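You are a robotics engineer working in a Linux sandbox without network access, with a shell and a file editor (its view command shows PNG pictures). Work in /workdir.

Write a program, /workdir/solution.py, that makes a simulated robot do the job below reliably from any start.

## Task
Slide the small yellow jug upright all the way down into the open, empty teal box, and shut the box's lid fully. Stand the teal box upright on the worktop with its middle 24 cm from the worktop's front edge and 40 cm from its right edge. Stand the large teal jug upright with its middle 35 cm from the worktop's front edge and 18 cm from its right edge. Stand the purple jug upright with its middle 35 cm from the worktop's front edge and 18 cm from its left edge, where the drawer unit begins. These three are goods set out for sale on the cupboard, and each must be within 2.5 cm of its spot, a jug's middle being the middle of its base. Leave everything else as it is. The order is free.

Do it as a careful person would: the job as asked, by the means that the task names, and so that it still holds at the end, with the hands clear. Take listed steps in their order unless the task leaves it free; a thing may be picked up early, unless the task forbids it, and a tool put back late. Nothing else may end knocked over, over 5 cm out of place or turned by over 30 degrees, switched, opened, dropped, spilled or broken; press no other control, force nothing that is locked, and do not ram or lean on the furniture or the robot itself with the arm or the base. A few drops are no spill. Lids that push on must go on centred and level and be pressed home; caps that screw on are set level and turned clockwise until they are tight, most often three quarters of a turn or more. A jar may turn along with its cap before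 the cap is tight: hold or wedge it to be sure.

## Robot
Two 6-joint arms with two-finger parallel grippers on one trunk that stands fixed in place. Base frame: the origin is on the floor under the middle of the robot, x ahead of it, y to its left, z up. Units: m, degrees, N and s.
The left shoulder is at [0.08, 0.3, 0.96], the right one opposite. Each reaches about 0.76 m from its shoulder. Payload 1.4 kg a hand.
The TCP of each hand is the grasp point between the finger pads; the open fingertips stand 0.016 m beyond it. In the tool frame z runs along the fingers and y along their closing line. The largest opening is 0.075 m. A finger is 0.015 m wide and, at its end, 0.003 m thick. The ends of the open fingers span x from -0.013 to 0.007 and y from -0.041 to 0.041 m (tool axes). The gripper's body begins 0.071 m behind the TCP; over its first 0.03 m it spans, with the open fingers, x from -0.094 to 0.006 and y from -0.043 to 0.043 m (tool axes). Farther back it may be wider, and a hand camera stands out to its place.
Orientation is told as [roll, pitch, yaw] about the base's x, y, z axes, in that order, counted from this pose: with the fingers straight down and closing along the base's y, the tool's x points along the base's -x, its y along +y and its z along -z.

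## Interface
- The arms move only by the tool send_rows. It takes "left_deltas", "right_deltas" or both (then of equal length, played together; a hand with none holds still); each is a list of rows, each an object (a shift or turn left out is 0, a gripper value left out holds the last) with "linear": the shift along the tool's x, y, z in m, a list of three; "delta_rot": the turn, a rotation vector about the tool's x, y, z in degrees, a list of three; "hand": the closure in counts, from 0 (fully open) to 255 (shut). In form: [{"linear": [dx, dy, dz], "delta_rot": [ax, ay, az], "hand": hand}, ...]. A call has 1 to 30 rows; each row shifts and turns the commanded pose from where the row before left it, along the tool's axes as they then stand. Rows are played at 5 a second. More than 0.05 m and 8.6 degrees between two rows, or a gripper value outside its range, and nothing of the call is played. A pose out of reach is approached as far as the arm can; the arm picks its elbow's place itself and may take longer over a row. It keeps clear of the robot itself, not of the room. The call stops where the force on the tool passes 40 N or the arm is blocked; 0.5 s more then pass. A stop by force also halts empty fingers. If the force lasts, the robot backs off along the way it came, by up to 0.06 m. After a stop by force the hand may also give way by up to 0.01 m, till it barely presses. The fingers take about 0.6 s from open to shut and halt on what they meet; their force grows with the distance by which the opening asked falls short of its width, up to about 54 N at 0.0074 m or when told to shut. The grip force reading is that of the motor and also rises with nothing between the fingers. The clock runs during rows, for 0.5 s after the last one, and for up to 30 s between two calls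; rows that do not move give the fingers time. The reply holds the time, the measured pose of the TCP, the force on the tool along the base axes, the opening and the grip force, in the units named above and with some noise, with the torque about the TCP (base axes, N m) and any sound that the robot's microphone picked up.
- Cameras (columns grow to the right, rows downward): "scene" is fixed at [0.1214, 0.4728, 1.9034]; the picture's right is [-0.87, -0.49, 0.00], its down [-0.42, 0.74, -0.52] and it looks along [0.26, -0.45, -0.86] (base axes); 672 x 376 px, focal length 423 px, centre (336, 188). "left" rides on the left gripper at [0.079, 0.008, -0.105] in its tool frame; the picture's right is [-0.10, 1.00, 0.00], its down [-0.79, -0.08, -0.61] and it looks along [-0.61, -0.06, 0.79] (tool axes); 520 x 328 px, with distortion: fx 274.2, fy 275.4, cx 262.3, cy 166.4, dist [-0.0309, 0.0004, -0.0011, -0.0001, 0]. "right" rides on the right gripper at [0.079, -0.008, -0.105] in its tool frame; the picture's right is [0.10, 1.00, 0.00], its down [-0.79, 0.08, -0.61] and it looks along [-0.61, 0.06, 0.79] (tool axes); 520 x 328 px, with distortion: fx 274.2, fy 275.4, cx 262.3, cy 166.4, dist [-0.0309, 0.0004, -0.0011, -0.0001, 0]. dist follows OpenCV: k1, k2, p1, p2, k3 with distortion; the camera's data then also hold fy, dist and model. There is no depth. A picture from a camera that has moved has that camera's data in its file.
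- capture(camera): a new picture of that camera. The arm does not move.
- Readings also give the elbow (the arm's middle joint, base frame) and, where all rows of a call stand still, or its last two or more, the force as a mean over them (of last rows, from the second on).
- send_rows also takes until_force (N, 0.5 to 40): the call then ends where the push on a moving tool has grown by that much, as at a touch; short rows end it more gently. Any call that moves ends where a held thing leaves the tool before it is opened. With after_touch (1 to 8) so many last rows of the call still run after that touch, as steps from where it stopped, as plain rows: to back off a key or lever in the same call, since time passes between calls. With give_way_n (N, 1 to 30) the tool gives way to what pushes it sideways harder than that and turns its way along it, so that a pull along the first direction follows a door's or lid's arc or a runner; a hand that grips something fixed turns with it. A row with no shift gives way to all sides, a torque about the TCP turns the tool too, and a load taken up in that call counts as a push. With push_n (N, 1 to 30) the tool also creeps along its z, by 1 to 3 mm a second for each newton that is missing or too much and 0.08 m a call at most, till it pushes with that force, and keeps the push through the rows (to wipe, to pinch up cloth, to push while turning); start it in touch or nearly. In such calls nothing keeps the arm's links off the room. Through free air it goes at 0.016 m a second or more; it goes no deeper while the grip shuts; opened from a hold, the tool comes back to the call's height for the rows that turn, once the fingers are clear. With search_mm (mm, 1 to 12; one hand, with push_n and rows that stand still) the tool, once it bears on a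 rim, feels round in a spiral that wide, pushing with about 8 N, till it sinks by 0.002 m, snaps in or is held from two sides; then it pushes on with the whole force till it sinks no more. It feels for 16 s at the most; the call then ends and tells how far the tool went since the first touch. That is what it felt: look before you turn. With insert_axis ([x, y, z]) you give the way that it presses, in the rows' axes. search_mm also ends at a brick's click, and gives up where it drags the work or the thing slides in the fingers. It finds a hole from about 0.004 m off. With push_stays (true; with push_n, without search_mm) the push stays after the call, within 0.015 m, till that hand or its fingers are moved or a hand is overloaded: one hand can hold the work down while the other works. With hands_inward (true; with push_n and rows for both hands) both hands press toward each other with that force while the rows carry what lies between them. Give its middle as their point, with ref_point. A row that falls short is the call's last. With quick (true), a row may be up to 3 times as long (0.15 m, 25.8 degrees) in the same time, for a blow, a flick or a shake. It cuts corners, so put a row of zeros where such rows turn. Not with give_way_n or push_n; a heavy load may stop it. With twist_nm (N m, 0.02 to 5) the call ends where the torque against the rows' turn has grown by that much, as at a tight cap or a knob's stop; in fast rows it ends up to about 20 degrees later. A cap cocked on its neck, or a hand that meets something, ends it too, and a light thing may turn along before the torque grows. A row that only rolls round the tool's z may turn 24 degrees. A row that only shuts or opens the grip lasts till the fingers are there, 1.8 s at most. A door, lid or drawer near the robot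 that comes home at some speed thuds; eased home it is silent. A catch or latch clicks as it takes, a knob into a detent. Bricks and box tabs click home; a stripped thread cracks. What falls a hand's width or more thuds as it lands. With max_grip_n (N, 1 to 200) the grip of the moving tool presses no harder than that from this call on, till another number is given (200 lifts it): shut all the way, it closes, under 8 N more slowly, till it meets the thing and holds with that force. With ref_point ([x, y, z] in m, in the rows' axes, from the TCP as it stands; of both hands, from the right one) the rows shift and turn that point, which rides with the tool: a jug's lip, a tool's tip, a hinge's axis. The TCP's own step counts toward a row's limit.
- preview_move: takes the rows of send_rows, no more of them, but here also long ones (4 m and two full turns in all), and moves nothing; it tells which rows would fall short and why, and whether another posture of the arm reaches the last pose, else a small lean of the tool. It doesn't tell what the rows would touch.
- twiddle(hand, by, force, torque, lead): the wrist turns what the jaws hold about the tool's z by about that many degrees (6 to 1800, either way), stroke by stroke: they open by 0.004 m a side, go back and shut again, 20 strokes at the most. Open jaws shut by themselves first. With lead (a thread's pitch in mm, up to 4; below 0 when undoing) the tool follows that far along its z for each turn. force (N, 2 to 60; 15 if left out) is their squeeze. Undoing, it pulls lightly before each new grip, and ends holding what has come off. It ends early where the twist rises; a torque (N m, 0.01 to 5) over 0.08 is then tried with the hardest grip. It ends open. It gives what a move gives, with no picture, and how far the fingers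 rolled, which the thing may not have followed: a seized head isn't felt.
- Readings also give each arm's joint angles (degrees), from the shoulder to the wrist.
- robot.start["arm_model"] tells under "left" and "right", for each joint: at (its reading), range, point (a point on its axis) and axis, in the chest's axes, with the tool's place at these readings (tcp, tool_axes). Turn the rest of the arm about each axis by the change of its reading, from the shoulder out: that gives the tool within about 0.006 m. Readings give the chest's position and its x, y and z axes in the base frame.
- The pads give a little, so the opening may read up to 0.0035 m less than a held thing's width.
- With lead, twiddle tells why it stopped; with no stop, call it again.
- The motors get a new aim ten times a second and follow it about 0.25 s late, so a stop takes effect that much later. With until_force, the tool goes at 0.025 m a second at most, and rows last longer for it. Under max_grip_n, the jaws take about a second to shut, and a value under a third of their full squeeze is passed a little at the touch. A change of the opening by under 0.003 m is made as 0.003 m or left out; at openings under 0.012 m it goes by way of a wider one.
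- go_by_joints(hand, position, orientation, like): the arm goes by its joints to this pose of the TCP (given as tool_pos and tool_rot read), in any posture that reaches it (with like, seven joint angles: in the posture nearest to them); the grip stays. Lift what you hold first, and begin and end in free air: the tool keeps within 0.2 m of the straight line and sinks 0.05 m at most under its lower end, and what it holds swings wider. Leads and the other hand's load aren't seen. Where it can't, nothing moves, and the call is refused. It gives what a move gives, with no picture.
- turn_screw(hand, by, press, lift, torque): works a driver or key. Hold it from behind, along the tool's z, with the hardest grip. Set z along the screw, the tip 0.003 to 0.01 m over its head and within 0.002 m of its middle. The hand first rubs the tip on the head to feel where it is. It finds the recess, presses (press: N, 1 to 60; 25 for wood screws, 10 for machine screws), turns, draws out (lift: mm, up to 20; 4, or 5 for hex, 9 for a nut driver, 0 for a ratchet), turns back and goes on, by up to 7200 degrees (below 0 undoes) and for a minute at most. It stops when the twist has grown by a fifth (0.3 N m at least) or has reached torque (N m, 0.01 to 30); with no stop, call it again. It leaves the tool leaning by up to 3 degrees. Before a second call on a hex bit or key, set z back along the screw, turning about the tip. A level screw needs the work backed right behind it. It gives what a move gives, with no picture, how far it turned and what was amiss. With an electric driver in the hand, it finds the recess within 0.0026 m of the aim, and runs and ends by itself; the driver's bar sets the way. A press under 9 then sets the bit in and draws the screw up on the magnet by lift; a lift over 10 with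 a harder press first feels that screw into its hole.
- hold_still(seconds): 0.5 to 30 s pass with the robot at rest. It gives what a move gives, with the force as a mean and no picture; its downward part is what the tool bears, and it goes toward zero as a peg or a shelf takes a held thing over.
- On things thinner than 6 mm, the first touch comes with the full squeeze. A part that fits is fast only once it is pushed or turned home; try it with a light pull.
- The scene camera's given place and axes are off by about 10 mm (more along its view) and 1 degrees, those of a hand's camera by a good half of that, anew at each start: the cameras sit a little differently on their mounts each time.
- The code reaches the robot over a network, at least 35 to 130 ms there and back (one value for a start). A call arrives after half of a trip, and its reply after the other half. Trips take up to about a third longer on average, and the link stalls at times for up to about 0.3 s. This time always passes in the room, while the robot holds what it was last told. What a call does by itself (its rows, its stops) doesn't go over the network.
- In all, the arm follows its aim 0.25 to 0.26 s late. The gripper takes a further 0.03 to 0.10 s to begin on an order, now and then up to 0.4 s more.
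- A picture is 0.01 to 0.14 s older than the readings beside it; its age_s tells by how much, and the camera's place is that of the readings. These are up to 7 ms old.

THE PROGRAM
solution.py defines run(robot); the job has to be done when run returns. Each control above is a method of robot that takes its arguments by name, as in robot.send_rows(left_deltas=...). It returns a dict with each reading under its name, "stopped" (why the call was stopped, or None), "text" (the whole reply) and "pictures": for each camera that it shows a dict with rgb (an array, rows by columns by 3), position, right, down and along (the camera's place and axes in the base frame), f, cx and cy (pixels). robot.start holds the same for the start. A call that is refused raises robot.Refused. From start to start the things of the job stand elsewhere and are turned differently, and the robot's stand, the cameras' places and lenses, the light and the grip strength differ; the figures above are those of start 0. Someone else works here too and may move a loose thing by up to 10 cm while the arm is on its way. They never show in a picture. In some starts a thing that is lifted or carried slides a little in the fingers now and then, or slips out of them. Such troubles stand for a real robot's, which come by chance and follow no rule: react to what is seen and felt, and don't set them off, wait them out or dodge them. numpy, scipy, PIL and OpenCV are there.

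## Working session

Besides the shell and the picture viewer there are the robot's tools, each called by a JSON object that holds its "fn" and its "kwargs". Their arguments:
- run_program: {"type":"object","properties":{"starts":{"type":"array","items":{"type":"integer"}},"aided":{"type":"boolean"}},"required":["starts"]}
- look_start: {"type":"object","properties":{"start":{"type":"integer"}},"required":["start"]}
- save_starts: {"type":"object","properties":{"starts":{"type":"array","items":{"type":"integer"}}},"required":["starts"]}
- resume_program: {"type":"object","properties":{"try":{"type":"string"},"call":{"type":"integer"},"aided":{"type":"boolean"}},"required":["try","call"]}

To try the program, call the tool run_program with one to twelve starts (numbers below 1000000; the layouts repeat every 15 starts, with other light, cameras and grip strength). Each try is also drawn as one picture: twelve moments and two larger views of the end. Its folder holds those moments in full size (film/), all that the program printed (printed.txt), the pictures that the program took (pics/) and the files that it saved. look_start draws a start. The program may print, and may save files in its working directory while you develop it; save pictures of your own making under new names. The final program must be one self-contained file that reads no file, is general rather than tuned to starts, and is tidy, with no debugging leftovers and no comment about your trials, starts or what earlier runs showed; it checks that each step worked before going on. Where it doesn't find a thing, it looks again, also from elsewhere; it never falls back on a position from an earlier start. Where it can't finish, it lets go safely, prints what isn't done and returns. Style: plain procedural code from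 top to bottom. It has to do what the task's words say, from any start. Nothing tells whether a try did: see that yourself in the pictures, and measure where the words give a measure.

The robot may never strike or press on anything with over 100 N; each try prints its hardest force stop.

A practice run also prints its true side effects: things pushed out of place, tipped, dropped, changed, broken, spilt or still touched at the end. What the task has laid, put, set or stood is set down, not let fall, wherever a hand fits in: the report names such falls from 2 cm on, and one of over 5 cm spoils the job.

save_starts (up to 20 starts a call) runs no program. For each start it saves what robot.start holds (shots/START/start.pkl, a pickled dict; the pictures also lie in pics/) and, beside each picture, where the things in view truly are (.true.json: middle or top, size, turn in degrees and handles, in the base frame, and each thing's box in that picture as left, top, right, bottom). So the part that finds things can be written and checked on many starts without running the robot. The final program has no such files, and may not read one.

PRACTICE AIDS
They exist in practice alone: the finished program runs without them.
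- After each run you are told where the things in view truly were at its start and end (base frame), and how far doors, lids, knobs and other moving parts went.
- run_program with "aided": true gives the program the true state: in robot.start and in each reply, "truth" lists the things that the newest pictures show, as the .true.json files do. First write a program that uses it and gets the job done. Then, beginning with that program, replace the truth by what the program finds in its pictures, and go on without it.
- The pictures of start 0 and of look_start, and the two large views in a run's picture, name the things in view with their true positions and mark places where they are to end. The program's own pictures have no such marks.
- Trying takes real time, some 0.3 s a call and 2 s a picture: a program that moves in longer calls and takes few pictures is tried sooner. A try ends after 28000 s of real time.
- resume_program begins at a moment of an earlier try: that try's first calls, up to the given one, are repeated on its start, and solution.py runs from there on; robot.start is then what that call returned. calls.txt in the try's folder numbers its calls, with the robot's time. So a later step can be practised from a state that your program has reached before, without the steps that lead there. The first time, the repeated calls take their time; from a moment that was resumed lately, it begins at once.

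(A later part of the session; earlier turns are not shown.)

```bash
cd /workdir && cat src/c_motion.py src/d_look.py
```

```text
# ---------------------------------------------------------------- planning
# A pose is (x, y, z, heading, tilt) of the TCP as it truly is; a path is a list of poses joined by straight lines.
POSE_SCALE = np.array([1, 1, 1, 0.003, 0.003])     # a degree counts as so many metres
ARM_BALLS = 17


def pose_of(point, heading, tilt):
    return np.array([*point, heading, tilt], float)


def pose_now(hand):
    point, axes = hand_pose(hand)
    heading = heading_of(np.cross(axes[:, 1], UP))
    return pose_of(point, heading, np.degrees(np.arctan2(axes[:, 2] @ direction(heading), -axes[2, 2])))


def shifted(pose, up=0.0, ahead=0.0, along=0.0):
    """Poses moved up, ahead (level) and along the fingers."""
    moved = np.array(pose, float)
    moved[..., :3] += up * UP + ahead * direction(moved[..., 3]) + along * tool_axes(moved[..., 3], moved[..., 4])[..., 2]
    return moved


def arm_balls(hand, q, gap):
    """Balls (centres, radii) that fill the fingers (the first eight), the gripper, its camera and the forearm."""
    finger = np.array([[0, 0.002, 0.01, 0.008], [-0.002, 0.004, -0.012, 0.01], [-0.008, 0.008, -0.035, 0.014],
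                       [-0.014, 0.012, -0.06, 0.02]]) + [0, gap / 2, 0, 0]
    balls = np.vstack([finger, finger * [1, -1, 1, 1],
                       [[-0.022, 0.028, -0.095, 0.03], [-0.022, -0.028, -0.095, 0.03], [-0.06, 0, -0.1, 0.042],
                        [-0.044, 0, -0.16, 0.045], [0.04, 0, -0.105, 0.014], [0.079, 0, -0.105, 0.02]]])
    point, axes, corners = arm_at(hand, q + np.degrees(world["x"][SLOT[hand]][:6]))
    forearm = corners[..., 1:2, :] + np.array([[0.4], [0.7], [1.0]]) * (corners[..., 2:3, :] - corners[..., 1:2, :])
    centres = np.concatenate([point[..., None, :] + balls[:, :3] @ np.swapaxes(axes, -1, -2), forearm], -2)
    return centres + world["x"][SLOT[hand]][12:15], np.r_[balls[:, 3], 0.04, 0.04, 0.045]


def thing_balls(name):
    """Balls (centres, radii) that fill a thing, in its own frame."""
    if name == "box":
        walls = np.vstack([lattice([-0.058, 0.058], [-0.037, 0.037], [0.02, 0.1, 0.175]),
                           lattice([0], [-0.033, 0.033], [0.02, 0.1, 0.175]),
                           lattice([-0.058, 0.058], [0], [0.02, 0.1, 0.175])])
        lid = lattice([-0.062, 0, 0.062], [0.045, 0.092], [-0.002]) @ lid_axes(world["lid"]).T + HINGE
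        return np.vstack([walls, lid]), np.r_[[0.021] * len(walls), [0.016] * len(lid)]
    radius, height, lid = JUGS[name]
    z = height * np.array([0.3, 0.56, 0.84])
    foot = (radius - 0.014) * direction(np.arange(0, 360, 40)) + 0.012 * UP
    return (np.vstack([np.outer(z, UP), foot, handle_line(name, 5)[1:]]),
            np.r_[np.maximum(jug_radius(name, z), lid) + 0.003, [0.016] * 9, [0.008] * 4])


def filled(hand, poses, gap):
    """Balls (centres, radii) that fill an arm and, after it, its load at these poses; and the joints' room."""
    axes = tool_axes(poses[..., 3], poses[..., 4])
    q, room = joints_to_read(hand, poses[..., :3], axes)
    centres, radii = arm_balls(hand, q, gap)
    for name, (holder, offset, turned) in world["held"].items():
        if holder == hand:
            points, sizes = thing_balls(name)
            points = poses[..., None, :3] + (offset + points @ turned.T) @ np.swapaxes(axes, -1, -2)
            centres, radii = np.concatenate([centres, points], -2), np.r_[radii, sizes]
    return centres, radii, room


def leeway(hand, poses, touching=None, gap=None):
    """For each pose: the least distance of the arm and its load from everything else, and the joints' room."""
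    centres, radii, room = filled(hand, poses, finger_gap(hand) if gap is None else gap)
    front = place_of("top")[0][0] if "top" in world["known"] else 0.3
    x, y, z = np.moveaxis(centres, -1, 0)
    over_top = np.hypot(np.maximum(z - TOP, 0), np.maximum(front - 0.02 - x, 0))
    over_top[..., ARM_BALLS:] = 1
    shoulders = [np.linalg.norm(centres - shoulder, axis=-1) - 0.075 for shoulder in world["shoulder"].values()]
    gaps = np.minimum.reduce([over_top, front + DEPTH - x, np.hypot(x + 0.02, y) - 0.09, *shoulders]) - radii
    for name in others(*world["held"]):
        distance = distance_to(name, centres) - radii
        if name == touching:
            distance[..., :8] = 1
        gaps = np.minimum(gaps, distance)
    other = OTHER[hand]
    for centre, radius in zip(*(part[[2, 6, 8, 9, 11, 13, 15, 16]] for part in
                                arm_balls(other, joints_for(other, *read_pose(other)), finger_gap(other)))):
        gaps = np.minimum(gaps, np.linalg.norm(centres - centre, axis=-1) - radii - radius - 0.035)
    return gaps.min(-1), room


def in_reach(hand, poses):
    """Ask the robot whether a hand can go through these poses without meeting the robot itself."""
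    poses, rows, (point, axes) = np.array(poses), [], world["command"][hand]
    q = joints_to_read(hand, poses[:, :3], tool_axes(poses[:, 3], poses[:, 4]))[0]
    for target, target_axes in zip(*arm_at(hand, q)[:2]):
        rows.append({"linear": ((target - point) @ axes).tolist(),
                     "delta_rot": np.degrees(turn_vector(axes.T @ target_axes)).tolist()})
        point, axes = target, target_axes
    return "fall short" not in world["robot"].preview_move(**{hand + "_deltas": rows})["text"]


def waypoints(hand, start, goal, level):
    """Poses that a path may lead through. A level path keeps its load over the worktop; any load stays upright."""
    spread = np.random.default_rng(0).random((2400, 5))
    ends = np.where(spread[:, :1] < 0.5, start, goal)
    if level:
        front, right, _ = place_of("top")[0]
        nodes = [front + 0.04, right + 0.06, goal[2], -80, goal[4]] + spread * [0.33, WIDTH - 0.12, 0, 160, 0]
        nodes[:, 3] = np.where(spread[:, 2] < 0.7, ends[:, 3] + nodes[:, 3] / 3, nodes[:, 3])
        for _, offset, _ in world["held"].values():
            nodes[:, :2] -= (tool_axes(nodes[:, 3], nodes[:, 4]) @ offset)[:, :2]
        return nodes
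    nodes = [0.18, SIDE[hand] * 0.2 - 0.42, 0.98, -80, 10] + spread * [0.5, 0.84, 0.32, 160, 65]
    nodes[::2] = (ends + (spread[::-1] - [0.75, 0.5, 0.2, 0.5, 0.4]) * [0.24, 0.16, 0.18, 40, 30])[::2]
    if any(holder == hand for holder, _, _ in world["held"].values()):
        nodes[:, 2] = np.clip(nodes[:, 2], min(start[2], goal[2]) + 0.02, max(start[2], goal[2]) + 0.005)
        nodes[:, 4] = start[4] + (goal[4] - start[4]) * ramp(nodes[:, 2], start[2], goal[2] + 1e-6)
    return nodes


def route(hand, start, goal, level=False, gap=None):
    """A short path between two poses that keeps well clear of everything, or None."""
    ends = leeway(hand, np.array([start, goal]), gap=gap)[0]
    least, steps = min(0.008, ends.min() - 0.003), np.linspace(0, 1, 17)[:, None]

    def costs(origin, targets):
        gaps, room = leeway(hand, origin + steps * (targets - origin)[:, None], gap=gap)
        length = np.linalg.norm((targets - origin) * POSE_SCALE, axis=1)
        tight = np.mean(ramp(gaps, 0.035, 0) ** 2, axis=1)
        blocked = (gaps.min(1) < least) | (room[:, 2:].min(1) < 1)
        return np.where(blocked, np.inf, 0.04 + length * (1 + 10 * tight)), tight

    cost, tight = costs(start, goal[None])
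    if cost[0] < np.inf and tight[0] < 0.03 + 0.3 * ramp(ends.min(), 0.035, 0) ** 2:
        return [goal]
    nodes = waypoints(hand, start, goal, level)
    gaps, room = leeway(hand, nodes, gap=gap)
    nodes = np.vstack([start, goal, nodes[(gaps > 0.012) & (room > 3)][:300]])
    remaining = 1.4 * np.linalg.norm((nodes - goal) * POSE_SCALE, axis=1)
    best, parent, waiting = np.r_[0, np.full(len(nodes) - 1, np.inf)], {}, np.ones(len(nodes), bool)
    while True:
        ranks = np.where(waiting, best + remaining, np.inf)
        node = ranks.argmin()
        if ranks[node] == np.inf:
            return None
        if node == 1:
            break
        waiting[node] = False
        near = np.argsort(np.linalg.norm((nodes - nodes[node]) * POSE_SCALE, axis=1) + 9 * ~waiting)[:50]
        near = np.union1d(near[waiting[near]], [1])
        for target, cost in zip(near, best[node] + costs(nodes[node], nodes[near])[0]):
            if cost < best[target]:
                best[target], parent[target] = cost, node
    path = [1]
    while parent[path[0]]:
        path.insert(0, parent[path[0]])
    return list(nodes[path])


# ---------------------------------------------------------------- moving
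def follow_loads():
    """Move the estimate of a held thing along with its hand; it may have slid or swung in the fingers."""
    for name, (hand, offset, turned) in world["held"].items():
        point, axes = hand_pose(hand)
        lean = np.cross(UP, axes @ turned[:, 2])
        world["x"][SLOT[name]] = *(point + axes @ offset), *lean[:2], np.radians(heading_of(axes @ turned[:, 0]))
        shifts = np.c_[axes.T * [[0.005], [0.002], [0.005]], np.zeros((3, 3))]
        swings = axes.T * [[0.02], [0.07], [0.02]]
        doubts = np.vstack([shifts, np.c_[np.cross(swings, axes @ offset), swings]])
        world["cover"] = loosened(world["cover"], name, np.zeros(6))
        world["cover"][SLOT[name], SLOT[name]] = doubts.T @ doubts


def hold_at(name, point, axes):
    """How a thing would sit in a hand with this pose: its middle and its axes in the tool's frame."""
    return (place_of(name)[0] - point) @ axes, axes.T @ axes_of(name)


def note_hold(hand, name):
    world["held"][name] = hand, *hold_at(name, *hand_pose(hand))


def play(hand, rows, **options):
    """Send rows and keep track of the commanded pose; tells whether they all ran."""
    for first in range(0, len(rows), 30):
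        world["reading"] = world["robot"].send_rows(**{hand + "_deltas": rows[first:first + 30]}, **options)
        follow_loads()
        if world["reading"]["stopped"] or any("out of reach" in key for key in world["reading"]):
            world["command"][hand] = read_pose(hand)
            return False
    point, axes = world["command"][hand]
    for row in rows:
        point, axes = point + axes @ row.get("linear", [0, 0, 0]), axes @ turn(np.radians(row.get("delta_rot", [0, 0, 0])))
    world["command"][hand] = point, axes
    return True


def command_poses(hand, points, axes_list, **options):
    """Take the commanded pose through these poses, a row each where the step allows it."""
    rows, (point, axes) = [], world["command"][hand]
    for target, target_axes in zip(points, axes_list):
        shift, spin = target - point, turn_vector(axes.T @ target_axes)
        parts = int(max(np.linalg.norm(shift) / 0.045, np.linalg.norm(spin) / 0.14)) + 1
        for _ in range(parts):
            rows.append({"linear": (shift @ axes / parts).tolist(), "delta_rot": np.degrees(spin / parts).tolist()})
            axes = axes @ turn(spin / parts)
        point = target
    return play(hand, rows, **options)


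def strain(hand):
    """How far each joint's command lies ahead of its reading (degrees): the soft joints trail under load."""
    return joints_for(hand, *world["command"][hand]) - joints_for(hand, *read_pose(hand))


def drive(hand, path, speed=0.15, ahead=None, **options):
    """Take a hand along a path, starting and ending gently, with the command so far ahead as to make up for the
    joints' present strain; tells whether nothing stopped it."""
    path = np.array([pose_now(hand), *path])
    marks = np.r_[0, np.cumsum(np.linalg.norm(np.diff(path, axis=0) * POSE_SCALE, axis=1) + 1e-6)]
    count = int(np.ceil(marks[-1] / (0.2 * speed)))
    weights = np.minimum(1, np.minimum(np.arange(count + 2) + 1, count + 2 - np.arange(count + 2)) / 3) if count > 1 else [1]
    shares = np.cumsum(weights) / np.sum(weights)
    poses = np.stack([np.interp(shares * marks[-1], marks, column) for column in path.T], 1)
    q = joints_to_read(hand, poses[:, :3], tool_axes(poses[:, 3], poses[:, 4]))[0]
    q = q + np.clip(strain(hand) if ahead is None else ahead, -4, 4)
    return command_poses(hand, *arm_at(hand, np.clip(q, JOINTS_LOW, JOINTS_HIGH))[:2], **options)


def relax(hand):
    """Bring the command back to where the hand is, so that it presses on nothing."""
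    command_poses(hand, *([part] for part in read_pose(hand)))


def settle(hand, goal, within=0.0015):
    """Make up for the soft joints, in free air, till the hand is at its goal."""
    for _ in range(3):
        if np.linalg.norm((pose_now(hand) - goal) * POSE_SCALE * [1, 1, 1, 0.3, 0.3]) < within or not drive(hand, [goal]):
            break


def go(hand, goal, speed=0.17, within=0.004):
    """Take a hand to a pose by a clear path."""
    path = route(hand, pose_now(hand), goal)
    if path is None:
        raise Trouble(f"there is no clear way for the {hand} hand")
    if not drive(hand, path, speed) and np.linalg.norm(pose_now(hand)[:3] - goal[:3]) > 0.015:
        raise Trouble(f"the {hand} hand was stopped on its way")
    settle(hand, goal, within)


def set_fingers(hand, gap, force=200):
    """Open the fingers to this gap, or shut them (0) with at most this force; returns the gap they end at."""
    play(hand, [{"hand": int(round(255 * (1 - gap / 0.075)))}, {}, {}], max_grip_n=force)
    return finger_gap(hand)
# ---------------------------------------------------------------- looking round
def home(hand):
    return np.array([0.24, 0.3 * SIDE[hand], 1.12, -12 * SIDE[hand], 33])


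def go_home(hand):
    if np.linalg.norm((pose_now(hand) - home(hand)) * POSE_SCALE) > 0.03:
        go(hand, home(hand), within=0.02)
    if finger_gap(hand) < 0.073:
        set_fingers(hand, 0.075)


def vantage(hand, name, height, heading, distance):
    """A free pose from which a hand's camera sees a thing, as near as may be to this heading and distance."""
    point = place_of(name)[0] + height * UP
    off, farther, tilt = lattice([0, -12, 12, -25, 25, -40, 40, -60, 60], [0, -0.04, 0.05, 0.1, 0.18], [42, 34, 26, 50, 58]).T
    eyes = point - (distance + farther)[:, None] * tool_axes(heading + off, tilt + 30)[..., 2]
    poses = np.c_[eyes - tool_axes(heading + off, tilt) @ [0.079, 0, -0.105], heading + off, tilt]
    gaps, room = leeway(hand, poses, gap=0.075)
    cost = np.abs(off) / 25 + np.abs(farther) / 0.06 + np.abs(tilt - 42) / 16 + 8 * ramp(gaps, 0.04, 0.01)
    for other in others(name, *world["held"]):
        sight = eyes[:, None] + np.linspace(0, 0.9, 15)[:, None] * (point - eyes)[:, None]
        cost += 4 * ramp(distance_to(other, sight).min(1), 0.035, -0.01)
    best = poses[np.argsort(cost + 99 * ((room < 6) | (gaps < 0.01)))[:8]]
    return next((pose for pose in best if in_reach(hand, [pose])), best[0])


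def look(*cameras, at=None):
    """Take a picture with each camera and bring the estimate up to date; returns the things that were seen.
    A jug's handle is sought anew if the look is meant for that jug, or if it has been moved."""
    before = {name: place_of(name)[0] for name in JUGS}
    views = [study(take(camera)) for camera in cameras]
    seen = {name for view in views for name in view["fits"]}
    for name in seen & set(JUGS) - set(world["held"]):
        if name == at or np.linalg.norm(place_of(name)[0] - before[name]) > 0.012:
            find_handle(name, [view for view in views if name in view["fits"]])
    for name in seen & set(world["held"]):
        note_hold(world["held"][name][0], name)
    world["views"] = views
    return seen


def survey():
    """Find the things and the worktop, and learn how the cameras and arms are off."""
    views = {hand: [] for hand in SIDE}
    for hand, side in SIDE.items():
        views[hand].append(take(hand))
        if pose_now(hand)[2] < 1.0:
            drive(hand, [np.array([0.24, 0.3 * side, 1.0, 0, 12])], 0.2)
        for pose in ([0.24, 0.2 * side, 1.08, -30 * side, 27], [0.26, 0.17 * side, 1.15, -25 * side, 42], home(hand)):
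            drive(hand, [np.array(pose)], 0.2)
            views[hand].append(take(hand))
        if not world["known"]:
            learn_fingers(hand, views[hand])
    views = [take("scene"), *(views[hand][k] for k in (3, 2, 1) for hand in SIDE)]
    world["known"] &= {"top"}
    spot_things(views)
    if not others():
        raise Trouble("none of the things was found")
    seen = {name for view in views for name in study(view)["fits"]}
    if "top" not in world["known"]:
        spot_worktop(views)
        for view in views:
            study(view, ["top"])
    world["known"] &= seen | {"top"}
    for name in others("box"):
        find_handle(name, views, trust=0)
    if "box" in world["known"]:
        find_lid(views)
    return views
```

```bash
cd /workdir && cat src/e_task.py
```

```text
# ---------------------------------------------------------------- taking hold of things
# The large jugs are too heavy to hang from their handles, so they are slid by them. The yellow jug is taken by its
# lid, the box by its left wall. For each: the fingers' opening before, the gap when it is held, and the lift.
OPENING = {"teal": 0.075, "purple": 0.075, "yellow": 0.075, "box": 0.03}
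HELD_GAP = {"teal": (0.007, 0.018), "purple": (0.007, 0.018), "yellow": (0.056, 0.068), "box": (0.001, 0.006)}
LIFT = {"teal": -0.002, "purple": -0.002, "yellow": 0.012, "box": 0.008}
TILTS = {"teal": (55, 48, 62, 40), "purple": (55, 62, 48, 40), "yellow": (45, 55, 35, 63), "box": (58, 65, 50, 40, 30)}


def grip_pose(name, heading, tilt):
    """The pose in which a hand takes hold of a thing; only the yellow jug leaves the heading free."""
    middle, facing = place_of(name)
    if name == "box":
        return pose_of(middle + about(2, facing) @ [-0.015, BOX_W - 0.001, BOX_H - 0.008], facing, tilt)
    radius, height, _ = JUGS[name]
    if name == "yellow":
        return shifted(pose_of(middle + (height - 0.001) * UP, heading, tilt), ahead=-0.003)
    return pose_of(middle + (radius + 0.021) * direction(facing) + 0.468 * height * UP, wrap(facing + 180), tilt)


def short_of(name, pose):
    """Where a hand stands just before it takes hold of a thing, and just after it has let go."""
    return shifted(pose, up=0.035, along=-0.015) if name == "box" else shifted(pose, along=-0.045)


def discomfort(gaps, room):
    """The cost of poses that are tight or near the end of the arm's reach; infinite where they can't be taken."""
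    return np.where((gaps > 0.004) & (room > 4), 2 * ramp(gaps, 0.03, 0) ** 2 + 1.5 * ramp(room, 22, 0) ** 2, np.inf)


def grip_cost(hand, name, grip):
    across = 1.5 * ramp(-SIDE[hand] * grip[1], 0.08, 0.2)
    return across + discomfort(*leeway(hand, np.array([grip, short_of(name, grip)]), name, OPENING[name])).max()


def off_handle(heading):
    """The angle between a heading and the line through the yellow jug's handle."""
    return np.abs(wrap(2 * (place_of("yellow")[1] - heading))) / 2


def holds(hand, name):
    return HELD_GAP[name][0] < finger_gap(hand) < HELD_GAP[name][1]


def check_hold(hand, name):
    if not holds(hand, name):
        raise Trouble(f"the {LABELS[name]} is not in the {hand} hand")


def look_before(hand, name, grip):
    """Bring a hand near a thing and look whether it still stands where it did."""
    middle, facing = place_of(name)
    go(hand, vantage(hand, name, 0.11, grip[3] - 12 * (name == "box"), 0.33 if name == "box" else 0.28), within=0.02)
    if name not in look(hand, at=name) and name not in look("scene"):
        world["lost"] = True
        raise Trouble(f"the {LABELS[name]} is not to be seen")
    if np.linalg.norm(place_of(name)[0] - middle) > 0.015 or abs(wrap(place_of(name)[1] - facing)) > 14:
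        raise Trouble(f"the {LABELS[name]} has been moved")


def take_hold(hand, name, grip):
    """Reach for a thing, look once more, and shut the fingers on it."""
    grip = grip_pose(name, *grip[3:])
    if OPENING[name] < 0.07:
        set_fingers(hand, OPENING[name])
    go(hand, short_of(name, grip), 0.12)
    if name not in look(hand, at=name) and name not in look("scene"):
        raise Trouble(f"the {LABELS[name]} is not to be seen from close by")
    planned, grip = grip, grip_pose(name, *grip[3:])
    if np.linalg.norm(grip[:3] - planned[:3]) > 0.015 or grip_cost(hand, name, grip) == np.inf:
        raise Trouble(f"the {LABELS[name]} has been moved")
    settle(hand, short_of(name, grip), 0.003)
    drive(hand, [grip], 0.05)
    settle(hand, grip, 0.002)
    world["taken"] = pose_now(hand)
    set_fingers(hand, 0)
    note_hold(hand, name)
    check_hold(hand, name)
    if LIFT[name] > 0:
        drive(hand, [shifted(grip, up=LIFT[name])], 0.04)
        settle(hand, shifted(grip, up=LIFT[name]), 0.003)
        check_hold(hand, name)


def let_go(hand, name):
    """Set a held thing down where it is, open the fingers and draw back."""
    if LIFT[name] > 0 and holds(hand, name):
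        pose = pose_now(hand)
        drive(hand, [shifted(pose, up=world["taken"][2] - 0.002 - pose[2])], 0.03, ahead=0)
    relax(hand)
    set_fingers(hand, OPENING[name])
    del world["held"][name]
    set_place(name, *place_of(name), 0.005)
    drive(hand, [short_of(name, pose_now(hand))], 0.07)


# ---------------------------------------------------------------- moving things over the worktop
def heading_cost(name, headings):
    """The box is to stand lengthwise, the large jugs with their handles in front, the yellow one in line with the box."""
    if name == "box":
        return np.where(np.abs(headings) < 32, ((headings - 3) / 14) ** 2, np.inf)
    if name == "yellow":
        return np.abs(wrap(2 * (headings - 10))) / 40 + 0.3 * (np.abs(headings) < 90)
    return (wrap(headings - 180) / 30) ** 2


def plan_move(name, places, tries=4):
    """The best way to take a thing to one of these places (x, y, cost): cost, hand, grip and path; or None."""
    middle, facing = place_of(name)
    headings = [h for h in range(-80, 81, 10) if off_handle(h) < 62] if name == "yellow" else [0]
    row, spin = lattice(np.arange(len(places)), np.arange(-130, 131, 10 if name == "yellow" else 5)).T
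    goals, base = places[row.astype(int), :2], places[row.astype(int), 2] + heading_cost(name, wrap(facing + spin))
    chosen = np.argsort(base + np.abs(spin) / 300)[:400]
    goals, spin, base = goals[chosen], spin[chosen], (base + np.abs(spin) / 300)[chosen]
    options = []
    for hand in SIDE:
        for heading in headings:
            for rank, tilt in enumerate(TILTS[name]):
                grip = grip_pose(name, heading, tilt)
                cost = grip_cost(hand, name, grip) + 0.15 * rank + world["failed"].count((name, hand, tilt))
                if cost == np.inf:
                    continue
                ends = np.tile(shifted(grip, up=LIFT[name]), (len(spin), 1))
                ends[:, :2], ends[:, 3] = goals + (about(2, spin) @ (grip[:3] - middle))[:, :2], grip[3] + spin
                hold = hand, *hold_at(name, grip[:3], tool_axes(*grip[3:]))
                world["held"][name] = hold
                costs = cost + base + discomfort(*leeway(hand, ends, gap=OPENING[name]))
                costs += np.where(leeway(hand, short_of(name, ends))[1] > 2, 0, np.inf)
                del world["held"][name]
                if costs.min() < np.inf:
                    options.append((costs.min(), hold, grip, ends[costs.argmin()]))
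    for cost, hold, grip, end in sorted(options, key=lambda option: option[0])[:tries]:
        world["held"][name] = hold
        path = route(hold[0], shifted(grip, up=LIFT[name]), end, level=True, gap=HELD_GAP[name][1])
        del world["held"][name]
        if path and in_reach(hold[0], [short_of(name, grip), grip, *path]):
            return cost, hold[0], grip, path
    return None


def places_aside(other, name, places):
    """Places (x, y, cost) near by for one thing, from which it lets another be taken to the given places."""
    middle, facing = place_of(other)
    found, state = [], world["x"][SLOT[other]]
    grid = place_of("top")[0] + lattice(np.arange(0.065, 0.35, 0.03), np.linspace(0.06, WIDTH - 0.06, 24), [0])
    costs = 8 * np.linalg.norm(grid - middle, axis=1) + 0.3
    if other in ("teal", "purple"):
        for needed in (spot_of("box")[:2], loading_place()):
            costs += 2 * ramp(np.linalg.norm(grid[:, :2] - needed, axis=1), 0.2, 0.12)
        grid, costs = np.vstack([grid, spot_of(other)]), np.r_[costs, -1]
    points, sizes = thing_balls(other)
    for thing in others(other):
        gaps = (distance_to(thing, grid[:, None] + points @ about(2, facing).T) - sizes).min(1)
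        costs += np.where(gaps > 0.02, ramp(gaps, 0.04, 0.02), np.inf)
    for k in np.argsort(costs)[:np.isfinite(costs).sum()]:
        state[:2] = grid[k, :2]
        plan = plan_move(name, places, 1)
        if plan:
            found.append([*grid[k, :2], costs[k] + 2 * plan[0]])
        if len(found) == 12:
            break
    state[:2] = middle[:2]
    return np.array(found)


def make_way(name, places, spare):
    """Move aside a thing that keeps the named one from being taken to these places."""
    rest = sorted(others(name), key=lambda other: np.linalg.norm(place_of(other)[0] - place_of(name)[0]))
    for ignored, other in [([], other) for other in rest] + [(rest[1:], other) for other in rest[:1]]:
        world["known"] -= {other, *ignored}
        blocks = plan_move(name, places, 2) is not None
        world["known"].add(other)
        aside = places_aside(other, name, places) if blocks else []
        world["known"] |= set(ignored)
        if len(aside):
            return move(other, aside, spare - 1)
    raise Trouble(f"the {LABELS[name]} is out of reach")


def move(name, places, spare=2):
    """Take a thing to the best of these places (x, y, cost), first moving aside what is in the way."""
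    plan = plan_move(name, places)
    for _ in range(spare):
        if not plan:
            make_way(name, places, spare)
            plan = plan_move(name, places)
    if not plan:
        raise Trouble(f"there is no way to move the {LABELS[name]}")
    _, hand, grip, path = plan
    offset = hold_at(name, grip[:3], tool_axes(*grip[3:]))[0]
    goal = path[-1][:3] + tool_axes(*path[-1][3:]) @ offset
    look_before(hand, name, grip)
    world["failed"].append((name, hand, grip[4]))       # a grip that fails is less likely to be chosen again
    take_hold(hand, name, grip)
    path[-1][:2] = (goal - tool_axes(*path[-1][3:]) @ world["held"][name][1])[:2]
    arrived = drive(hand, path, 0.09 if name == "yellow" else 0.07)
    check_hold(hand, name)
    for _ in range(2):
        miss = (goal - place_of(name)[0])[:2]
        if arrived and np.linalg.norm(miss) > 0.004:
            drive(hand, [pose_now(hand) + np.r_[miss, 0, 0, 0]], 0.04)
    let_go(hand, name)
    world["failed"].pop()
    go_home(hand)
    if name not in look(hand, "scene", at=name) and name not in look(OTHER[hand], at=name):
        world["lost"] = True
        raise Trouble(f"the {LABELS[name]} is not to be seen where it was set down")


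def spot_of(name):
    return place_of("top")[0] + [*SPOTS[name], 0]


def miss_of(name):
    return np.linalg.norm((place_of(name)[0] - spot_of(name))[:2])


def set_out(name):
    """Stand a thing on its spot."""
    if miss_of(name) > NEAR_ENOUGH:
        move(name, np.array([[*spot_of(name)[:2], 0]]))
    if miss_of(name) > NEAR_ENOUGH:
        raise Trouble(f"the {LABELS[name]} is {100 * miss_of(name):.1f} cm from its spot")


# ---------------------------------------------------------------- packing
def pose_in_box(height, lean):
    """The pose that holds the yellow jug, leaning by this much, with its lowest point so far over the worktop and
    all of it that is under the rim or about to be in the middle of the box."""
    _, offset, turned = world["held"]["yellow"]
    middle, facing = place_of("box")
    radius = JUGS["yellow"][0]
    outer = handle_line("yellow")
    points = np.vstack([radius * direction(np.arange(0, 360, 15)), outer + [0.006, 0, 0]])
    tilt = np.degrees(np.arctan2(-turned[0, 2], -turned[2, 2])) + lean
    points = (offset + points @ turned.T) @ tool_axes(0, tilt).T
    lift = height - points[:, 2].min()
    inside = points[points[:, 2] + lift < max(BOX_H + 0.035, height + 0.03), 0]
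    local = [-(inside.min() + inside.max()) / 2, -points[:24, 1].mean(), lift]
    return pose_of(middle + about(2, facing) @ local, facing, tilt)


def way_into_box(lean):
    """Over the rim, the arm reaches only with flat fingers, and these fit into the box only when steep: so the jug
    goes in leaning a little, and is righted on the way down."""
    return np.array([pose_in_box(height, angle) for height, angle in
                     ((BOX_H + 0.014, lean), (BOX_H - 0.025, lean), (0.135, lean / 2), (0.1, 0), (0.05, 0), (0.006, -8))])


def plan_packing():
    """The best way for the right hand to put the yellow jug into the box as they stand: grip and lean; or None."""
    options = []
    for heading in (h for h in range(-40, 61, 5) if off_handle(h) < 18):
        for tilt in (38, 42, 46, 50, 54):
            grip = grip_pose("yellow", heading, tilt)
            cost = grip_cost("right", "yellow", grip) + off_handle(heading) / 15 + tilt / 12
            world["held"]["yellow"] = "right", *hold_at("yellow", grip[:3], tool_axes(*grip[3:]))
            for lean in (4, 7, 10, 13):
                room = filled("right", way_into_box(lean), 0.063)[2].min()
                options.append((cost + discomfort(1.0, room) * 2 + (lean / 11) ** 2, grip, lean))
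            del world["held"]["yellow"]
    best = min(options, key=lambda option: option[0], default=[np.inf])
    return best[1:] if best[0] < np.inf else None


def loading_place():
    """Near the front edge, where both hands reach the box."""
    return np.array([max(place_of("top")[0][0] + 0.085, 0.44), -0.125])


def set_up_packing():
    """Stand the yellow jug at the front right, in line with the box, and the box beside it."""
    front, right, _ = place_of("top")[0]
    x, y = loading_place()
    stands = lattice([x, x + 0.025, x + 0.05], np.arange(y - 0.215, max(right + 0.058, y - 0.3), -0.02), [0])
    stands = np.vstack([stands, [x, right + 0.06, 1]])
    stands[:, 2] += 8 * np.linalg.norm(stands[:, :2] - [x, y - 0.255], axis=1)
    for _ in range(4):
        middle, facing = place_of("box")
        if np.linalg.norm(stands[:, :2] - place_of("yellow")[0][:2], axis=1).min() > 0.025 or off_handle(15) > 32:
            move("yellow", stands)
        elif np.linalg.norm(middle[:2] - [x, y]) > 0.02 or abs(facing - 3) > 12:
            move("box", np.array([[x, y, 0], [x, y + 0.012, 0.5]]))
        elif plan_packing():
            return
        else:
            move("yellow", stands)
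    if not plan_packing():
        raise Trouble("the yellow jug and the box could not be lined up")


def line_up(lean):
    """Bring the held jug over the middle of the box, by the pictures."""
    for _ in range(4):
        look("right")
        check_hold("right", "yellow")
        if not {"yellow", "box"} <= look("left") and not {"yellow", "box"} <= look("scene"):
            raise Trouble("the jug and the box are not both to be seen")
        goal = way_into_box(lean)[0]
        miss = np.abs((goal - pose_now("right"))[:3] @ about(2, goal[3]))
        if miss[0] > 0.04 or miss[1] > 0.02:
            raise Trouble("the box has been moved")
        for _ in range(4):
            if np.all(np.abs((goal - pose_now("right"))[:3] @ about(2, goal[3])) < [0.007, 0.0012, 0.006]):
                break
            drive("right", [goal], 0.04)
        if miss[1] < 0.004:
            return


def pack():
    """Slide the yellow jug down into the box."""
    if world["packed"]:
        return
    if "yellow" not in world["known"]:
        raise Trouble("the yellow jug was not found")
    set_up_packing()
    go("left", vantage("left", "box", 0.18, -48, 0.38), within=0.02)
    if "box" not in look("left") or not find_lid(world["views"]) or world["lid"] < 100:
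        raise Trouble("the box is not seen to stand open")
    plan = plan_packing()
    if not plan:
        raise Trouble("the box has been moved")
    grip, lean = plan
    look_before("right", "yellow", grip)
    take_hold("right", "yellow", grip)
    look("right", "left")
    go("right", shifted(way_into_box(lean)[0], up=0.006), 0.11, within=0.008)
    for _ in range(3):
        line_up(lean)
        way, carrying = way_into_box(lean), strain("right")
        drive("right", [way[1]], 0.03)
        check_hold("right", "yellow")
        if pose_now("right")[2] < way[1][2] + 0.011:
            break
        drive("right", [way[0]], 0.04, ahead=carrying)
    else:
        raise Trouble("the jug does not go in past the box's rim")
    drive("right", way[2:5], 0.05)
    if pose_now("right")[2] > way[4][2] + 0.012:
        raise Trouble("the jug sticks in the box")
    drive("right", way[5:], 0.03)
    relax("right")
    set_fingers("right", 0.068)
    del world["held"]["yellow"]
    world["known"].remove("yellow")
    world["packed"] = True
    drive("right", [shifted(pose_now("right"), up=0.045, along=-0.01)], 0.05)
    set_place("box", *place_of("box"), 0.005)
    for hand in SIDE:
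        go_home(hand)
    if "box" not in look("right", "scene"):
        world["lost"] = True
        raise Trouble("the box is not seen to stand")


# ---------------------------------------------------------------- shutting the lid
def pose_on_lid(angle, heading, tilt, along=-0.04, out=0.07, off=0.014):
    """Shut fingers on the lid's outer face, so far along the hinge and out from it, when the lid has this angle."""
    middle, facing = place_of("box")
    return pose_of(middle + about(2, facing) @ (HINGE + lid_axes(angle) @ [along, out, off]), facing + heading, tilt)


def way_of_lid(heading, tilt):
    """The fingers come from behind the lid, swing it over, and end on its free edge."""
    first = shifted(pose_on_lid(world["lid"], heading, tilt, off=0.04), along=-0.025)
    swing = [pose_on_lid(angle, heading, tilt) for angle in np.linspace(world["lid"], min(world["lid"], 15), 8)]
    return np.array([first, *swing, pose_on_lid(0, heading, tilt, -0.025, 0.08)])


def shut_lid():
    """Swing the lid over and press it home."""
    options = []
    for hand in SIDE:
        for heading, tilt in lattice([15, 5, 25, -10, 35], [55, 60, 65, 70, 45]):
            way = way_of_lid(heading, tilt)
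            cost = discomfort(*leeway(hand, way[0], gap=0))
            world["known"].remove("box")
            cost += discomfort(*leeway(hand, way, gap=0)).max() + abs(heading - 15) / 30 + abs(tilt - 55) / 30
            world["known"].add("box")
            options.append((cost, hand, heading, tilt))
    cost, hand, heading, tilt = min(options)
    if cost == np.inf:
        raise Trouble("the box's lid is out of reach")
    look_before(hand, "box", way_of_lid(heading, tilt)[0])
    set_fingers(hand, 0, 15)
    way = way_of_lid(heading, tilt)
    go(hand, way[0], 0.12)
    drive(hand, way[1:], 0.06)
    drive(hand, [shifted(way[-1], up=-0.035)], 0.025, ahead=0)
    drive(hand, [shifted(way[-1], up=0.04)], 0.05, ahead=0)
    world["lid"] = 0
    set_fingers(hand, 0.075)
    go(hand, vantage(hand, "box", 0.16, way[-1][3], 0.3), within=0.02)
    seen = "box" in look(hand, "scene") and find_lid(world["views"])
    go_home(hand)
    if not seen or world["lid"] > 3:
        raise Trouble("the box's lid is not seen to be shut")


# ---------------------------------------------------------------- the job
def recover():
    """Set down what is held, bring the hands home, and look again."""
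    for name, (hand, _, _) in list(world["held"].items()):
        if holds(hand, name) and pose_now(hand)[2] > world["taken"][2] + 0.03:
            if distance_to("box", place_of(name)[0] + 0.02 * UP) < 0.01:
                drive(hand, [way_into_box(10)[0]], 0.05)
            go(hand, shifted(world["taken"], up=LIFT[name]), 0.1)
        let_go(hand, name)
    for hand in SIDE:
        go_home(hand)
    wanted = set(THINGS) - ({"yellow"} if world["packed"] else set())
    if world.pop("lost", False) or not wanted <= look("scene", "left", "right"):
        survey()


def attempt(step, needs, *arguments, tries=4):
    """Do a step, and after any trouble look again and try anew; tells whether it worked."""
    for _ in range(tries):
        try:
            if world.pop("troubled", False):
                recover()
            for name in set(needs) - world["known"]:
                raise Trouble(f"the {LABELS[name]} was not found")
            step(*arguments)
            return True
        except (Trouble, world["robot"].Refused) as trouble:
            print(f"Trouble: {trouble}.")
            world["troubled"] = True
    return False


def finish_box():
    """The box is held by its rim, so it goes to its spot before its lid is shut."""
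    if world["lid"] > 100:
        set_out("box")
    if world["lid"] > 3:
        shut_lid()


def inspect():
    """Look at everything once more, with the hands clear."""
    for hand in SIDE:
        go_home(hand)
    if not set(SPOTS) <= look("scene", "left", "right"):
        survey()
    elif world["lid"] < 100:
        find_lid(world["views"])


def undone():
    """What is still amiss, in words."""
    faults = [] if world["packed"] else ["the yellow jug is not in the box"]
    if world["lid"] > 3:
        faults.append("the box's lid is not shut")
    for name in SPOTS:
        if not {name, "top"} <= world["known"]:
            faults.append(f"the {LABELS[name]} is not seen to stand on the worktop")
        elif miss_of(name) > ALLOWED - 0.005:
            faults.append(f"the {LABELS[name]} is {100 * miss_of(name):.1f} cm from its spot")
    return faults


def run(robot):
    begin(robot)
    attempt(survey, [])
    for _ in range(2):
        attempt(set_out, ["teal"], "teal")
        if attempt(pack, ["box"]):
            attempt(finish_box, ["box"])
        attempt(set_out, ["purple"], "purple")
        attempt(inspect, [])
        if not undone():
            print("Done.")
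            return
    print("Not done: " + "; ".join(undone()) + ".")
```

```bash
cd /workdir && ls runs/019_start209 runs/019_start209/film; sed -n 125,140p runs/019_start209/calls.txt | cut -c1-260; cat src/z_dev.py
```

```text
runs/019_start209:
calls.txt
film
film.png
log.pkl
log.txt
pics
printed.txt
solution.py

runs/019_start209/film:
00_0s.png
01_22s.png
02_45s.png
03_58s.png
04_81s.png
05_106s.png
06_136s.png
07_165s.png
08_204s.png
09_229s.png
10_270s.png
11_287s.png
125 173.4 s send_rows
126 173.4 s capture
127 175.6 s send_rows
128 176.4 s send_rows
129 177.8 s send_rows
130 179.1 s send_rows
131 179.9 s send_rows
132 180.7 s send_rows
133 181.5 s send_rows
134 184.1 s send_rows
135 184.9 s send_rows
136 186.2 s send_rows
137 188.0 s send_rows
138 191.6 s send_rows
139 193.6 s send_rows
140 193.6 s capture
# ---- DEV ONLY
import pickle as _pk, time as _time, traceback as _tb
np.set_printoptions(precision=4,suppress=True,linewidth=250)
_log=[];_txt=open('log.txt','w')
def note(*a):
    _txt.write(' '.join(str(v) for v in a)+'\n');_txt.flush()
_N={'small vacuum jug':'yellow','medium vacuum jug':'purple','large vacuum jug':'teal','small jug box':'box'}
def _truth(tr):
    out={};d={o['name']:o for o in tr if 'centre' in o}
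    for k,n in _N.items():
        if k in d:
            o=d[k];y=o['yaw'];c=np.array(o['centre'])
            if n!='box': c=c-0.0165*direction(y)
            else: y=wrap(y+180)
            out[n]=(np.array([c[0],c[1],o['foot_top_z'][0]]),y,o['tilt'])
    for k,n in (('small jug lid','ylid'),('medium jug lid','plid'),('large jug lid','tlid')):
        if k in d: out[n]=(np.array(d[k]['centre']),d[k]['yaw'],d[k]['tilt'])
    if 'small jug box lid' in d: out['lid']=d['small jug box lid']['now']
    return out
def est(): return ' '.join(f"{n[:2]}({place_of(n)[0][0]:.3f},{place_of(n)[0][1]:.3f},{place_of(n)[0][2]:.3f},{place_of(n)[1]:.0f})" for n in THINGS+('top',) if n in world['known'])
def tru(): return ' '.join(f"lid={v}" if n=='lid' else f"{n[:2]}({v[0][0]:.3f},{v[0][1]:.3f},{v[0][2]:.3f},{v[1]:.0f},t{v[2]})" for n,v in world.get('truth',{}).items())
_was={}
def _news(r):
    out=[]
    for n,t in (_truth(r['truth']) if 'truth' in r else {}).items():
        if n in('plid','tlid','ylid'): continue
        v=np.array([t/1000]) if n=='lid' else np.r_[t[0],direction(t[1])[:2]*0.05,t[2]/1000]
        if n not in _was or np.abs(v-_was[n]).max()>0.003:
            _was[n]=v;out.append(f"T:lid={t}" if n=='lid' else f"T:{n[:2]}({t[0][0]:.3f},{t[0][1]:.3f},{t[0][2]:.3f},{wrap(t[1]):.0f},t{t[2]})")
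    return out
class _Spy:
    def __init__(s,r): s.r=r;s.start=r.start
    def capture(s,camera):
        r=s.r.capture(camera=camera)
        if 'truth' in r: world['truth']=_truth(r['truth'])
        snap={k:(v.copy() if hasattr(v,'copy') else v) for k,v in world.items() if k not in('robot','reading','views')}
        _log.append((camera,r,{k:v for k,v in world['reading'].items() if k not in('pictures','text')},snap));s.n=getattr(s,'n',0)+1
        return r
    def send_rows(s,**k):
        r=s.r.send_rows(**k);s.n=getattr(s,'n',0)+1;world['reading']=r
        for h in SIDE:
            if h+'_deltas' in k:
                extra=[(a+': '+str(b))[:70] for a,b in r.items() if ' ' in a and 'joint angles' not in a and 'chest' not in a and 'joints allow' not in a and not a.startswith(OTHER[h]) and 'mean force' not in a and 'stopped in' not in a]+[str(r[a]) for a in r if a.startswith('sound') or a.startswith('hear')];P=pose_now(h)
                note(f"  #{s.n} t{r['time']:.0f} {h[0]}{len(k[h+'_deltas'])} ({P[0]:.3f},{P[1]:.3f},{P[2]:.3f},{P[3]:.1f},{P[4]:.1f}) F"+','.join(f'{v:.0f}' for v in r.get(h+'_mean force',r[h+'_contact_force'])),f"g{r[h+'_finger_gap']*1000:.1f}/{r[h+'_gripper_force']:.0f}",(r['stopped'] or '')[:75],*extra,*_news(r))
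        return r
    def __getattr__(s,a):
        if a=='n': raise AttributeError
        s.n=getattr(s,'n',0)+1
        return getattr(s.r,a)
_play=play
def play(hand,rows,**o):
    r=_play(hand,rows,**o)
    _txt.seek(_txt.tell()-1);note(' S'+','.join(f'{v:.1f}' for v in strain(hand)));return r
_study=study;_shown={}
def study(view,*a):
    v=_study(view,*a);out=[]
    for n in THINGS:
        if n in world['known']:
            p,h=place_of(n)
            if n not in _shown or np.linalg.norm(p-_shown[n][0])>0.004 or abs(wrap(h-_shown[n][1]))>4:
                _shown[n]=(p,h);out.append(f"{n[:2]}({p[0]:.3f},{p[1]:.3f},{p[2]:.3f},{h:.0f},t{np.degrees(np.arccos(axes_of(n)[2,2])):.0f})")
    for n,t in world.get('truth',{}).items():
        k=f"lid={t}" if n=='lid' else f"{n[:2]}({t[0][0]:.3f},{t[0][1]:.3f},{t[0][2]:.3f},{wrap(t[1]):.0f},t{t[2]})"
        if _shown.get('T'+n)!=k and n not in('plid','tlid'): _shown['T'+n]=k;out.append('T:'+k)
    note('LOOK',len(_log)-1,v['camera'][0],' '.join(f"{k[:2]}{len(f['points'])}/{f['share']*100:.0f}" for k,f in v['fits'].items()),'|',*out)
    return v
_print=print
def print(*a): _print(*a);note('PRINT',*a)
_run=run
def run(robot):
    t=_time.time()
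    try: _run(_Spy(robot))
    except Exception: note(_tb.format_exc());print(_tb.format_exc()[-600:])
    finally:
        _pk.dump(_log,open('log.pkl','wb'));note('real',_time.time()-t)
```

```bash
cd /workdir && grep -n -E "#(12[0-9]|13[0-9]|14[0-9]|15[0-9]|16[0-9]) |LOOK|PRINT" runs/019_start209/log.txt | awk -F: '$1>110' | sed -n 1,70p | cut -c1-220
```

```text
115:LOOK 30 r te63/80 pu73/78 bo65/88 to66/102 |
116:LOOK 31 s te83/88 pu84/89 bo97/81 to85/92 |
117:  #122 t168 r10 (0.327,-0.073,1.052,-16.7,40.9) F-2,-6,-4 g74.8/0  S-0.3,0.6,-0.5,-0.2,0.2,-0.1
118:LOOK 32 r pu34/92 bo54/93 to36/100 |
119:  #124 t170 r3 (0.328,-0.073,1.051,-16.9,40.8) F-1,-2,-2 g30.3/0  S-0.3,0.3,-0.3,-0.5,0.1,-0.4
120:  #125 t173 r12 (0.480,-0.071,1.095,-5.4,65.2) F-2,-0,0 g30.3/0  S-0.4,0.5,-0.2,-0.8,-0.4,-0.6
121:LOOK 33 r bo27/100 |
122:  #127 t176 r7 (0.496,-0.071,1.058,-5.3,65.6) F-1,1,2 g30.3/0  S-0.3,0.7,0.6,-1.1,-0.5,-0.7
123:  #128 t176 r1 (0.495,-0.072,1.051,-5.1,65.1) F0,0,2 g30.3/0  S-0.3,0.7,0.2,-0.6,-0.7,-0.3
124:  #129 t178 r3 (0.495,-0.072,1.048,-5.1,64.9) F-0,1,1 g2.4/59  S-0.3,0.6,-0.1,-0.3,-0.4,-0.5
125:  #130 t179 r4 (0.494,-0.071,1.050,-4.9,64.0) F-4,-3,-4 g2.4/59  S-0.2,0.1,-1.0,-0.0,0.0,-0.6
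126:  #131 t180 r1 (0.494,-0.071,1.051,-4.9,63.9) F-2,-2,-6 g2.4/59  S-0.0,-0.4,-1.6,-0.1,0.5,-0.9
127:  #132 t181 r1 (0.493,-0.072,1.052,-4.7,63.3) F-4,-5,-8 g2.4/60  S0.2,-0.9,-1.5,-1.5,1.3,-1.1
128:  #133 t182 r1 (0.492,-0.071,1.053,-4.5,63.3) F2,1,-4 g2.4/59  S0.2,-1.4,-1.2,-3.2,2.1,-1.3
129:  #134 t184 r14 (0.573,-0.035,1.093,2.4,69.4) F1,1,-0 g0.0/42 stopped in row 8 (right hand): the held thing left the tool; the commanded  S0.0,0.0,0.0,0.0,0.0,0.0
130:PRINT Trouble: the box is not in the right hand.
131:  #136 t185 r1 (0.573,-0.034,1.093,2.4,69.4) F-0,0,-0 g0.0/41  S-0.0,-0.0,0.0,0.0,-0.0,-0.0
132:  #137 t186 r3 (0.573,-0.035,1.093,2.4,69.4) F1,1,0 g29.9/0  S0.0,-0.0,-0.0,0.0,0.0,0.0
133:  #138 t188 r6 (0.562,-0.035,1.124,2.6,68.8) F0,-0,-3 g29.9/0  S0.2,-0.6,-0.9,0.9,0.3,0.2
134:  #139 t192 r15 (0.237,-0.299,1.125,11.7,33.4) F-2,1,-6 g29.9/0  S-0.4,-0.3,0.1,0.1,-0.3,-0.5
135:  #140 t194 r3 (0.237,-0.300,1.124,11.5,33.4) F-0,0,0 g75.1/0  S-0.4,-0.3,0.1,0.1,-0.4,-0.6
136:LOOK 34 s te49/96 pu83/88 bo93/78 to90/94 | bo(0.547,-0.092,0.870,-4,t0)
137:LOOK 35 l pu83/88 bo80/96 to58/100 |
138:LOOK 36 r te66/79 pu71/76 bo60/87 to64/98 |
139:  #146 t198 r12 (0.369,-0.045,1.059,-15.8,41.6) F-3,-7,-4 g75.1/0  S0.2,0.5,-0.5,0.3,0.2,0.1
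140:LOOK 37 r pu32/84 bo47/98 to27/100 |
141:  #148 t199 r3 (0.369,-0.045,1.059,-15.8,41.6) F-1,-1,-1 g30.3/0  S0.2,0.5,-0.5,0.3,0.2,0.1
142:  #149 t202 r11 (0.522,-0.036,1.089,-4.5,64.4) F1,2,2 g30.3/0  S-0.3,-0.7,0.8,-1.1,-0.6,-0.3
143:  #150 t203 r1 (0.523,-0.037,1.091,-4.0,64.8) F7,7,4 g30.3/0  S-0.3,-1.0,0.9,-1.0,-0.5,-0.4
144:LOOK 38 r bo26/100 |
145:  #152 t204 r1 (0.522,-0.038,1.093,-3.9,65.0) F2,1,1 g30.3/0  S-0.3,-0.9,0.5,-0.6,-0.4,-0.4
146:  #153 t206 r7 (0.534,-0.041,1.065,-4.1,66.1) F-2,0,4 g30.3/0  S-0.2,0.6,0.3,-0.4,-0.3,-0.4
147:  #154 t207 r1 (0.536,-0.040,1.048,-4.1,64.8) F-4,-3,-2 g30.3/0  S-0.1,0.4,-0.1,-0.0,-0.4,-0.3
148:  #155 t208 r1 (0.535,-0.040,1.049,-4.1,64.7) F2,1,0 g30.3/0  S-0.0,0.2,-0.2,-0.2,-0.4,-0.2
149:  #156 t209 r1 (0.535,-0.038,1.050,-3.7,64.8) F-6,-5,-4 g30.3/0  S-0.1,0.0,-0.3,-0.0,-0.1,-0.0
150:  #157 t210 r3 (0.535,-0.039,1.050,-4.0,64.8) F-4,-3,-1 g2.4/59  S-0.0,0.0,-0.2,-0.2,-0.4,-0.2
151:  #158 t211 r4 (0.535,-0.039,1.051,-3.9,64.3) F-4,-3,-2 g2.4/59  S0.0,-0.3,-1.2,0.3,0.0,-0.6
152:  #159 t212 r1 (0.533,-0.040,1.053,-3.7,63.4) F-4,-5,-6 g2.4/59  S0.1,-0.6,-1.1,-1.2,0.8,-0.9
153:  #160 t213 r1 (0.533,-0.039,1.053,-3.5,63.5) F1,1,-2 g2.4/59  S0.2,-0.9,-1.0,-2.6,1.5,-1.2
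154:  #161 t214 r1 (0.534,-0.038,1.053,-3.7,63.9) F-4,-3,-6 g2.4/60  S0.1,-1.2,-1.3,-3.2,2.1,-1.5
155:  #162 t216 r10 (0.626,-0.008,1.054,10.3,64.1) F-9,-6,-9 g2.4/59  S-0.2,-0.8,-2.6,-3.4,0.9,-1.4
156:  #163 t218 r4 (0.631,-0.004,1.055,10.5,63.7) F-8,-5,-8 g2.4/59  S-0.1,-0.8,-2.2,-4.3,1.0,-0.8
157:  #164 t219 r4 (0.633,-0.005,1.052,10.2,64.4) F8,6,6 g2.4/59  S0.1,0.1,0.2,0.4,-0.1,-0.3
158:  #165 t220 r1 (0.633,-0.005,1.052,10.1,64.4) F4,3,3 g2.4/59  S-0.0,-0.1,0.2,-0.1,-0.1,-0.1
159:  #166 t222 r3 (0.632,-0.004,1.052,10.2,64.4) F0,0,0 g30.3/0  S-0.1,0.1,-0.1,0.0,-0.1,-0.0
160:  #167 t224 r6 (0.620,-0.007,1.088,10.3,64.2) F-5,-2,-3 g30.3/0  S0.1,1.0,-3.1,1.9,0.2,0.1
161:  #168 t228 r17 (0.240,-0.300,1.126,11.3,32.7) F1,0,-3 g30.3/0  S-0.4,-0.0,-0.9,0.6,-0.7,-0.8
162:  #169 t229 r3 (0.240,-0.300,1.127,11.7,32.8) F-0,1,-3 g74.8/0  S-0.0,-0.1,-0.6,0.4,-0.0,-0.2
163:LOOK 39 r te58/72 pu72/77 bo62/93 to67/100 | bo(0.655,-0.049,0.870,11,t0)
164:LOOK 40 s te22/88 pu84/89 bo79/75 to95/94 |
166:LOOK 41 r te82/87 pu38/86 bo50/89 to18/100 |
174:LOOK 42 r te34/79 pu38/83 bo30/100 to17/100 |
175:LOOK 43 s te72/90 pu83/88 bo48/76 to83/93 |
178:LOOK 44 l te39/74 pu73/78 bo59/95 to21/95 |
181:LOOK 45 l te25/68 pu69/81 bo57/95 to21/100 |
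194:LOOK 46 l pu76/81 bo40/85 to61/98 | pu(0.762,0.164,0.870,180,t0)
195:LOOK 47 s te73/91 pu71/76 bo46/73 to96/93 |
196:LOOK 48 s te73/91 pu71/76 bo44/70 to96/93 |
197:LOOK 49 l pu75/80 bo40/83 to65/100 |
198:LOOK 50 r te59/76 bo37/100 to76/100 |
199:PRINT Done.
```

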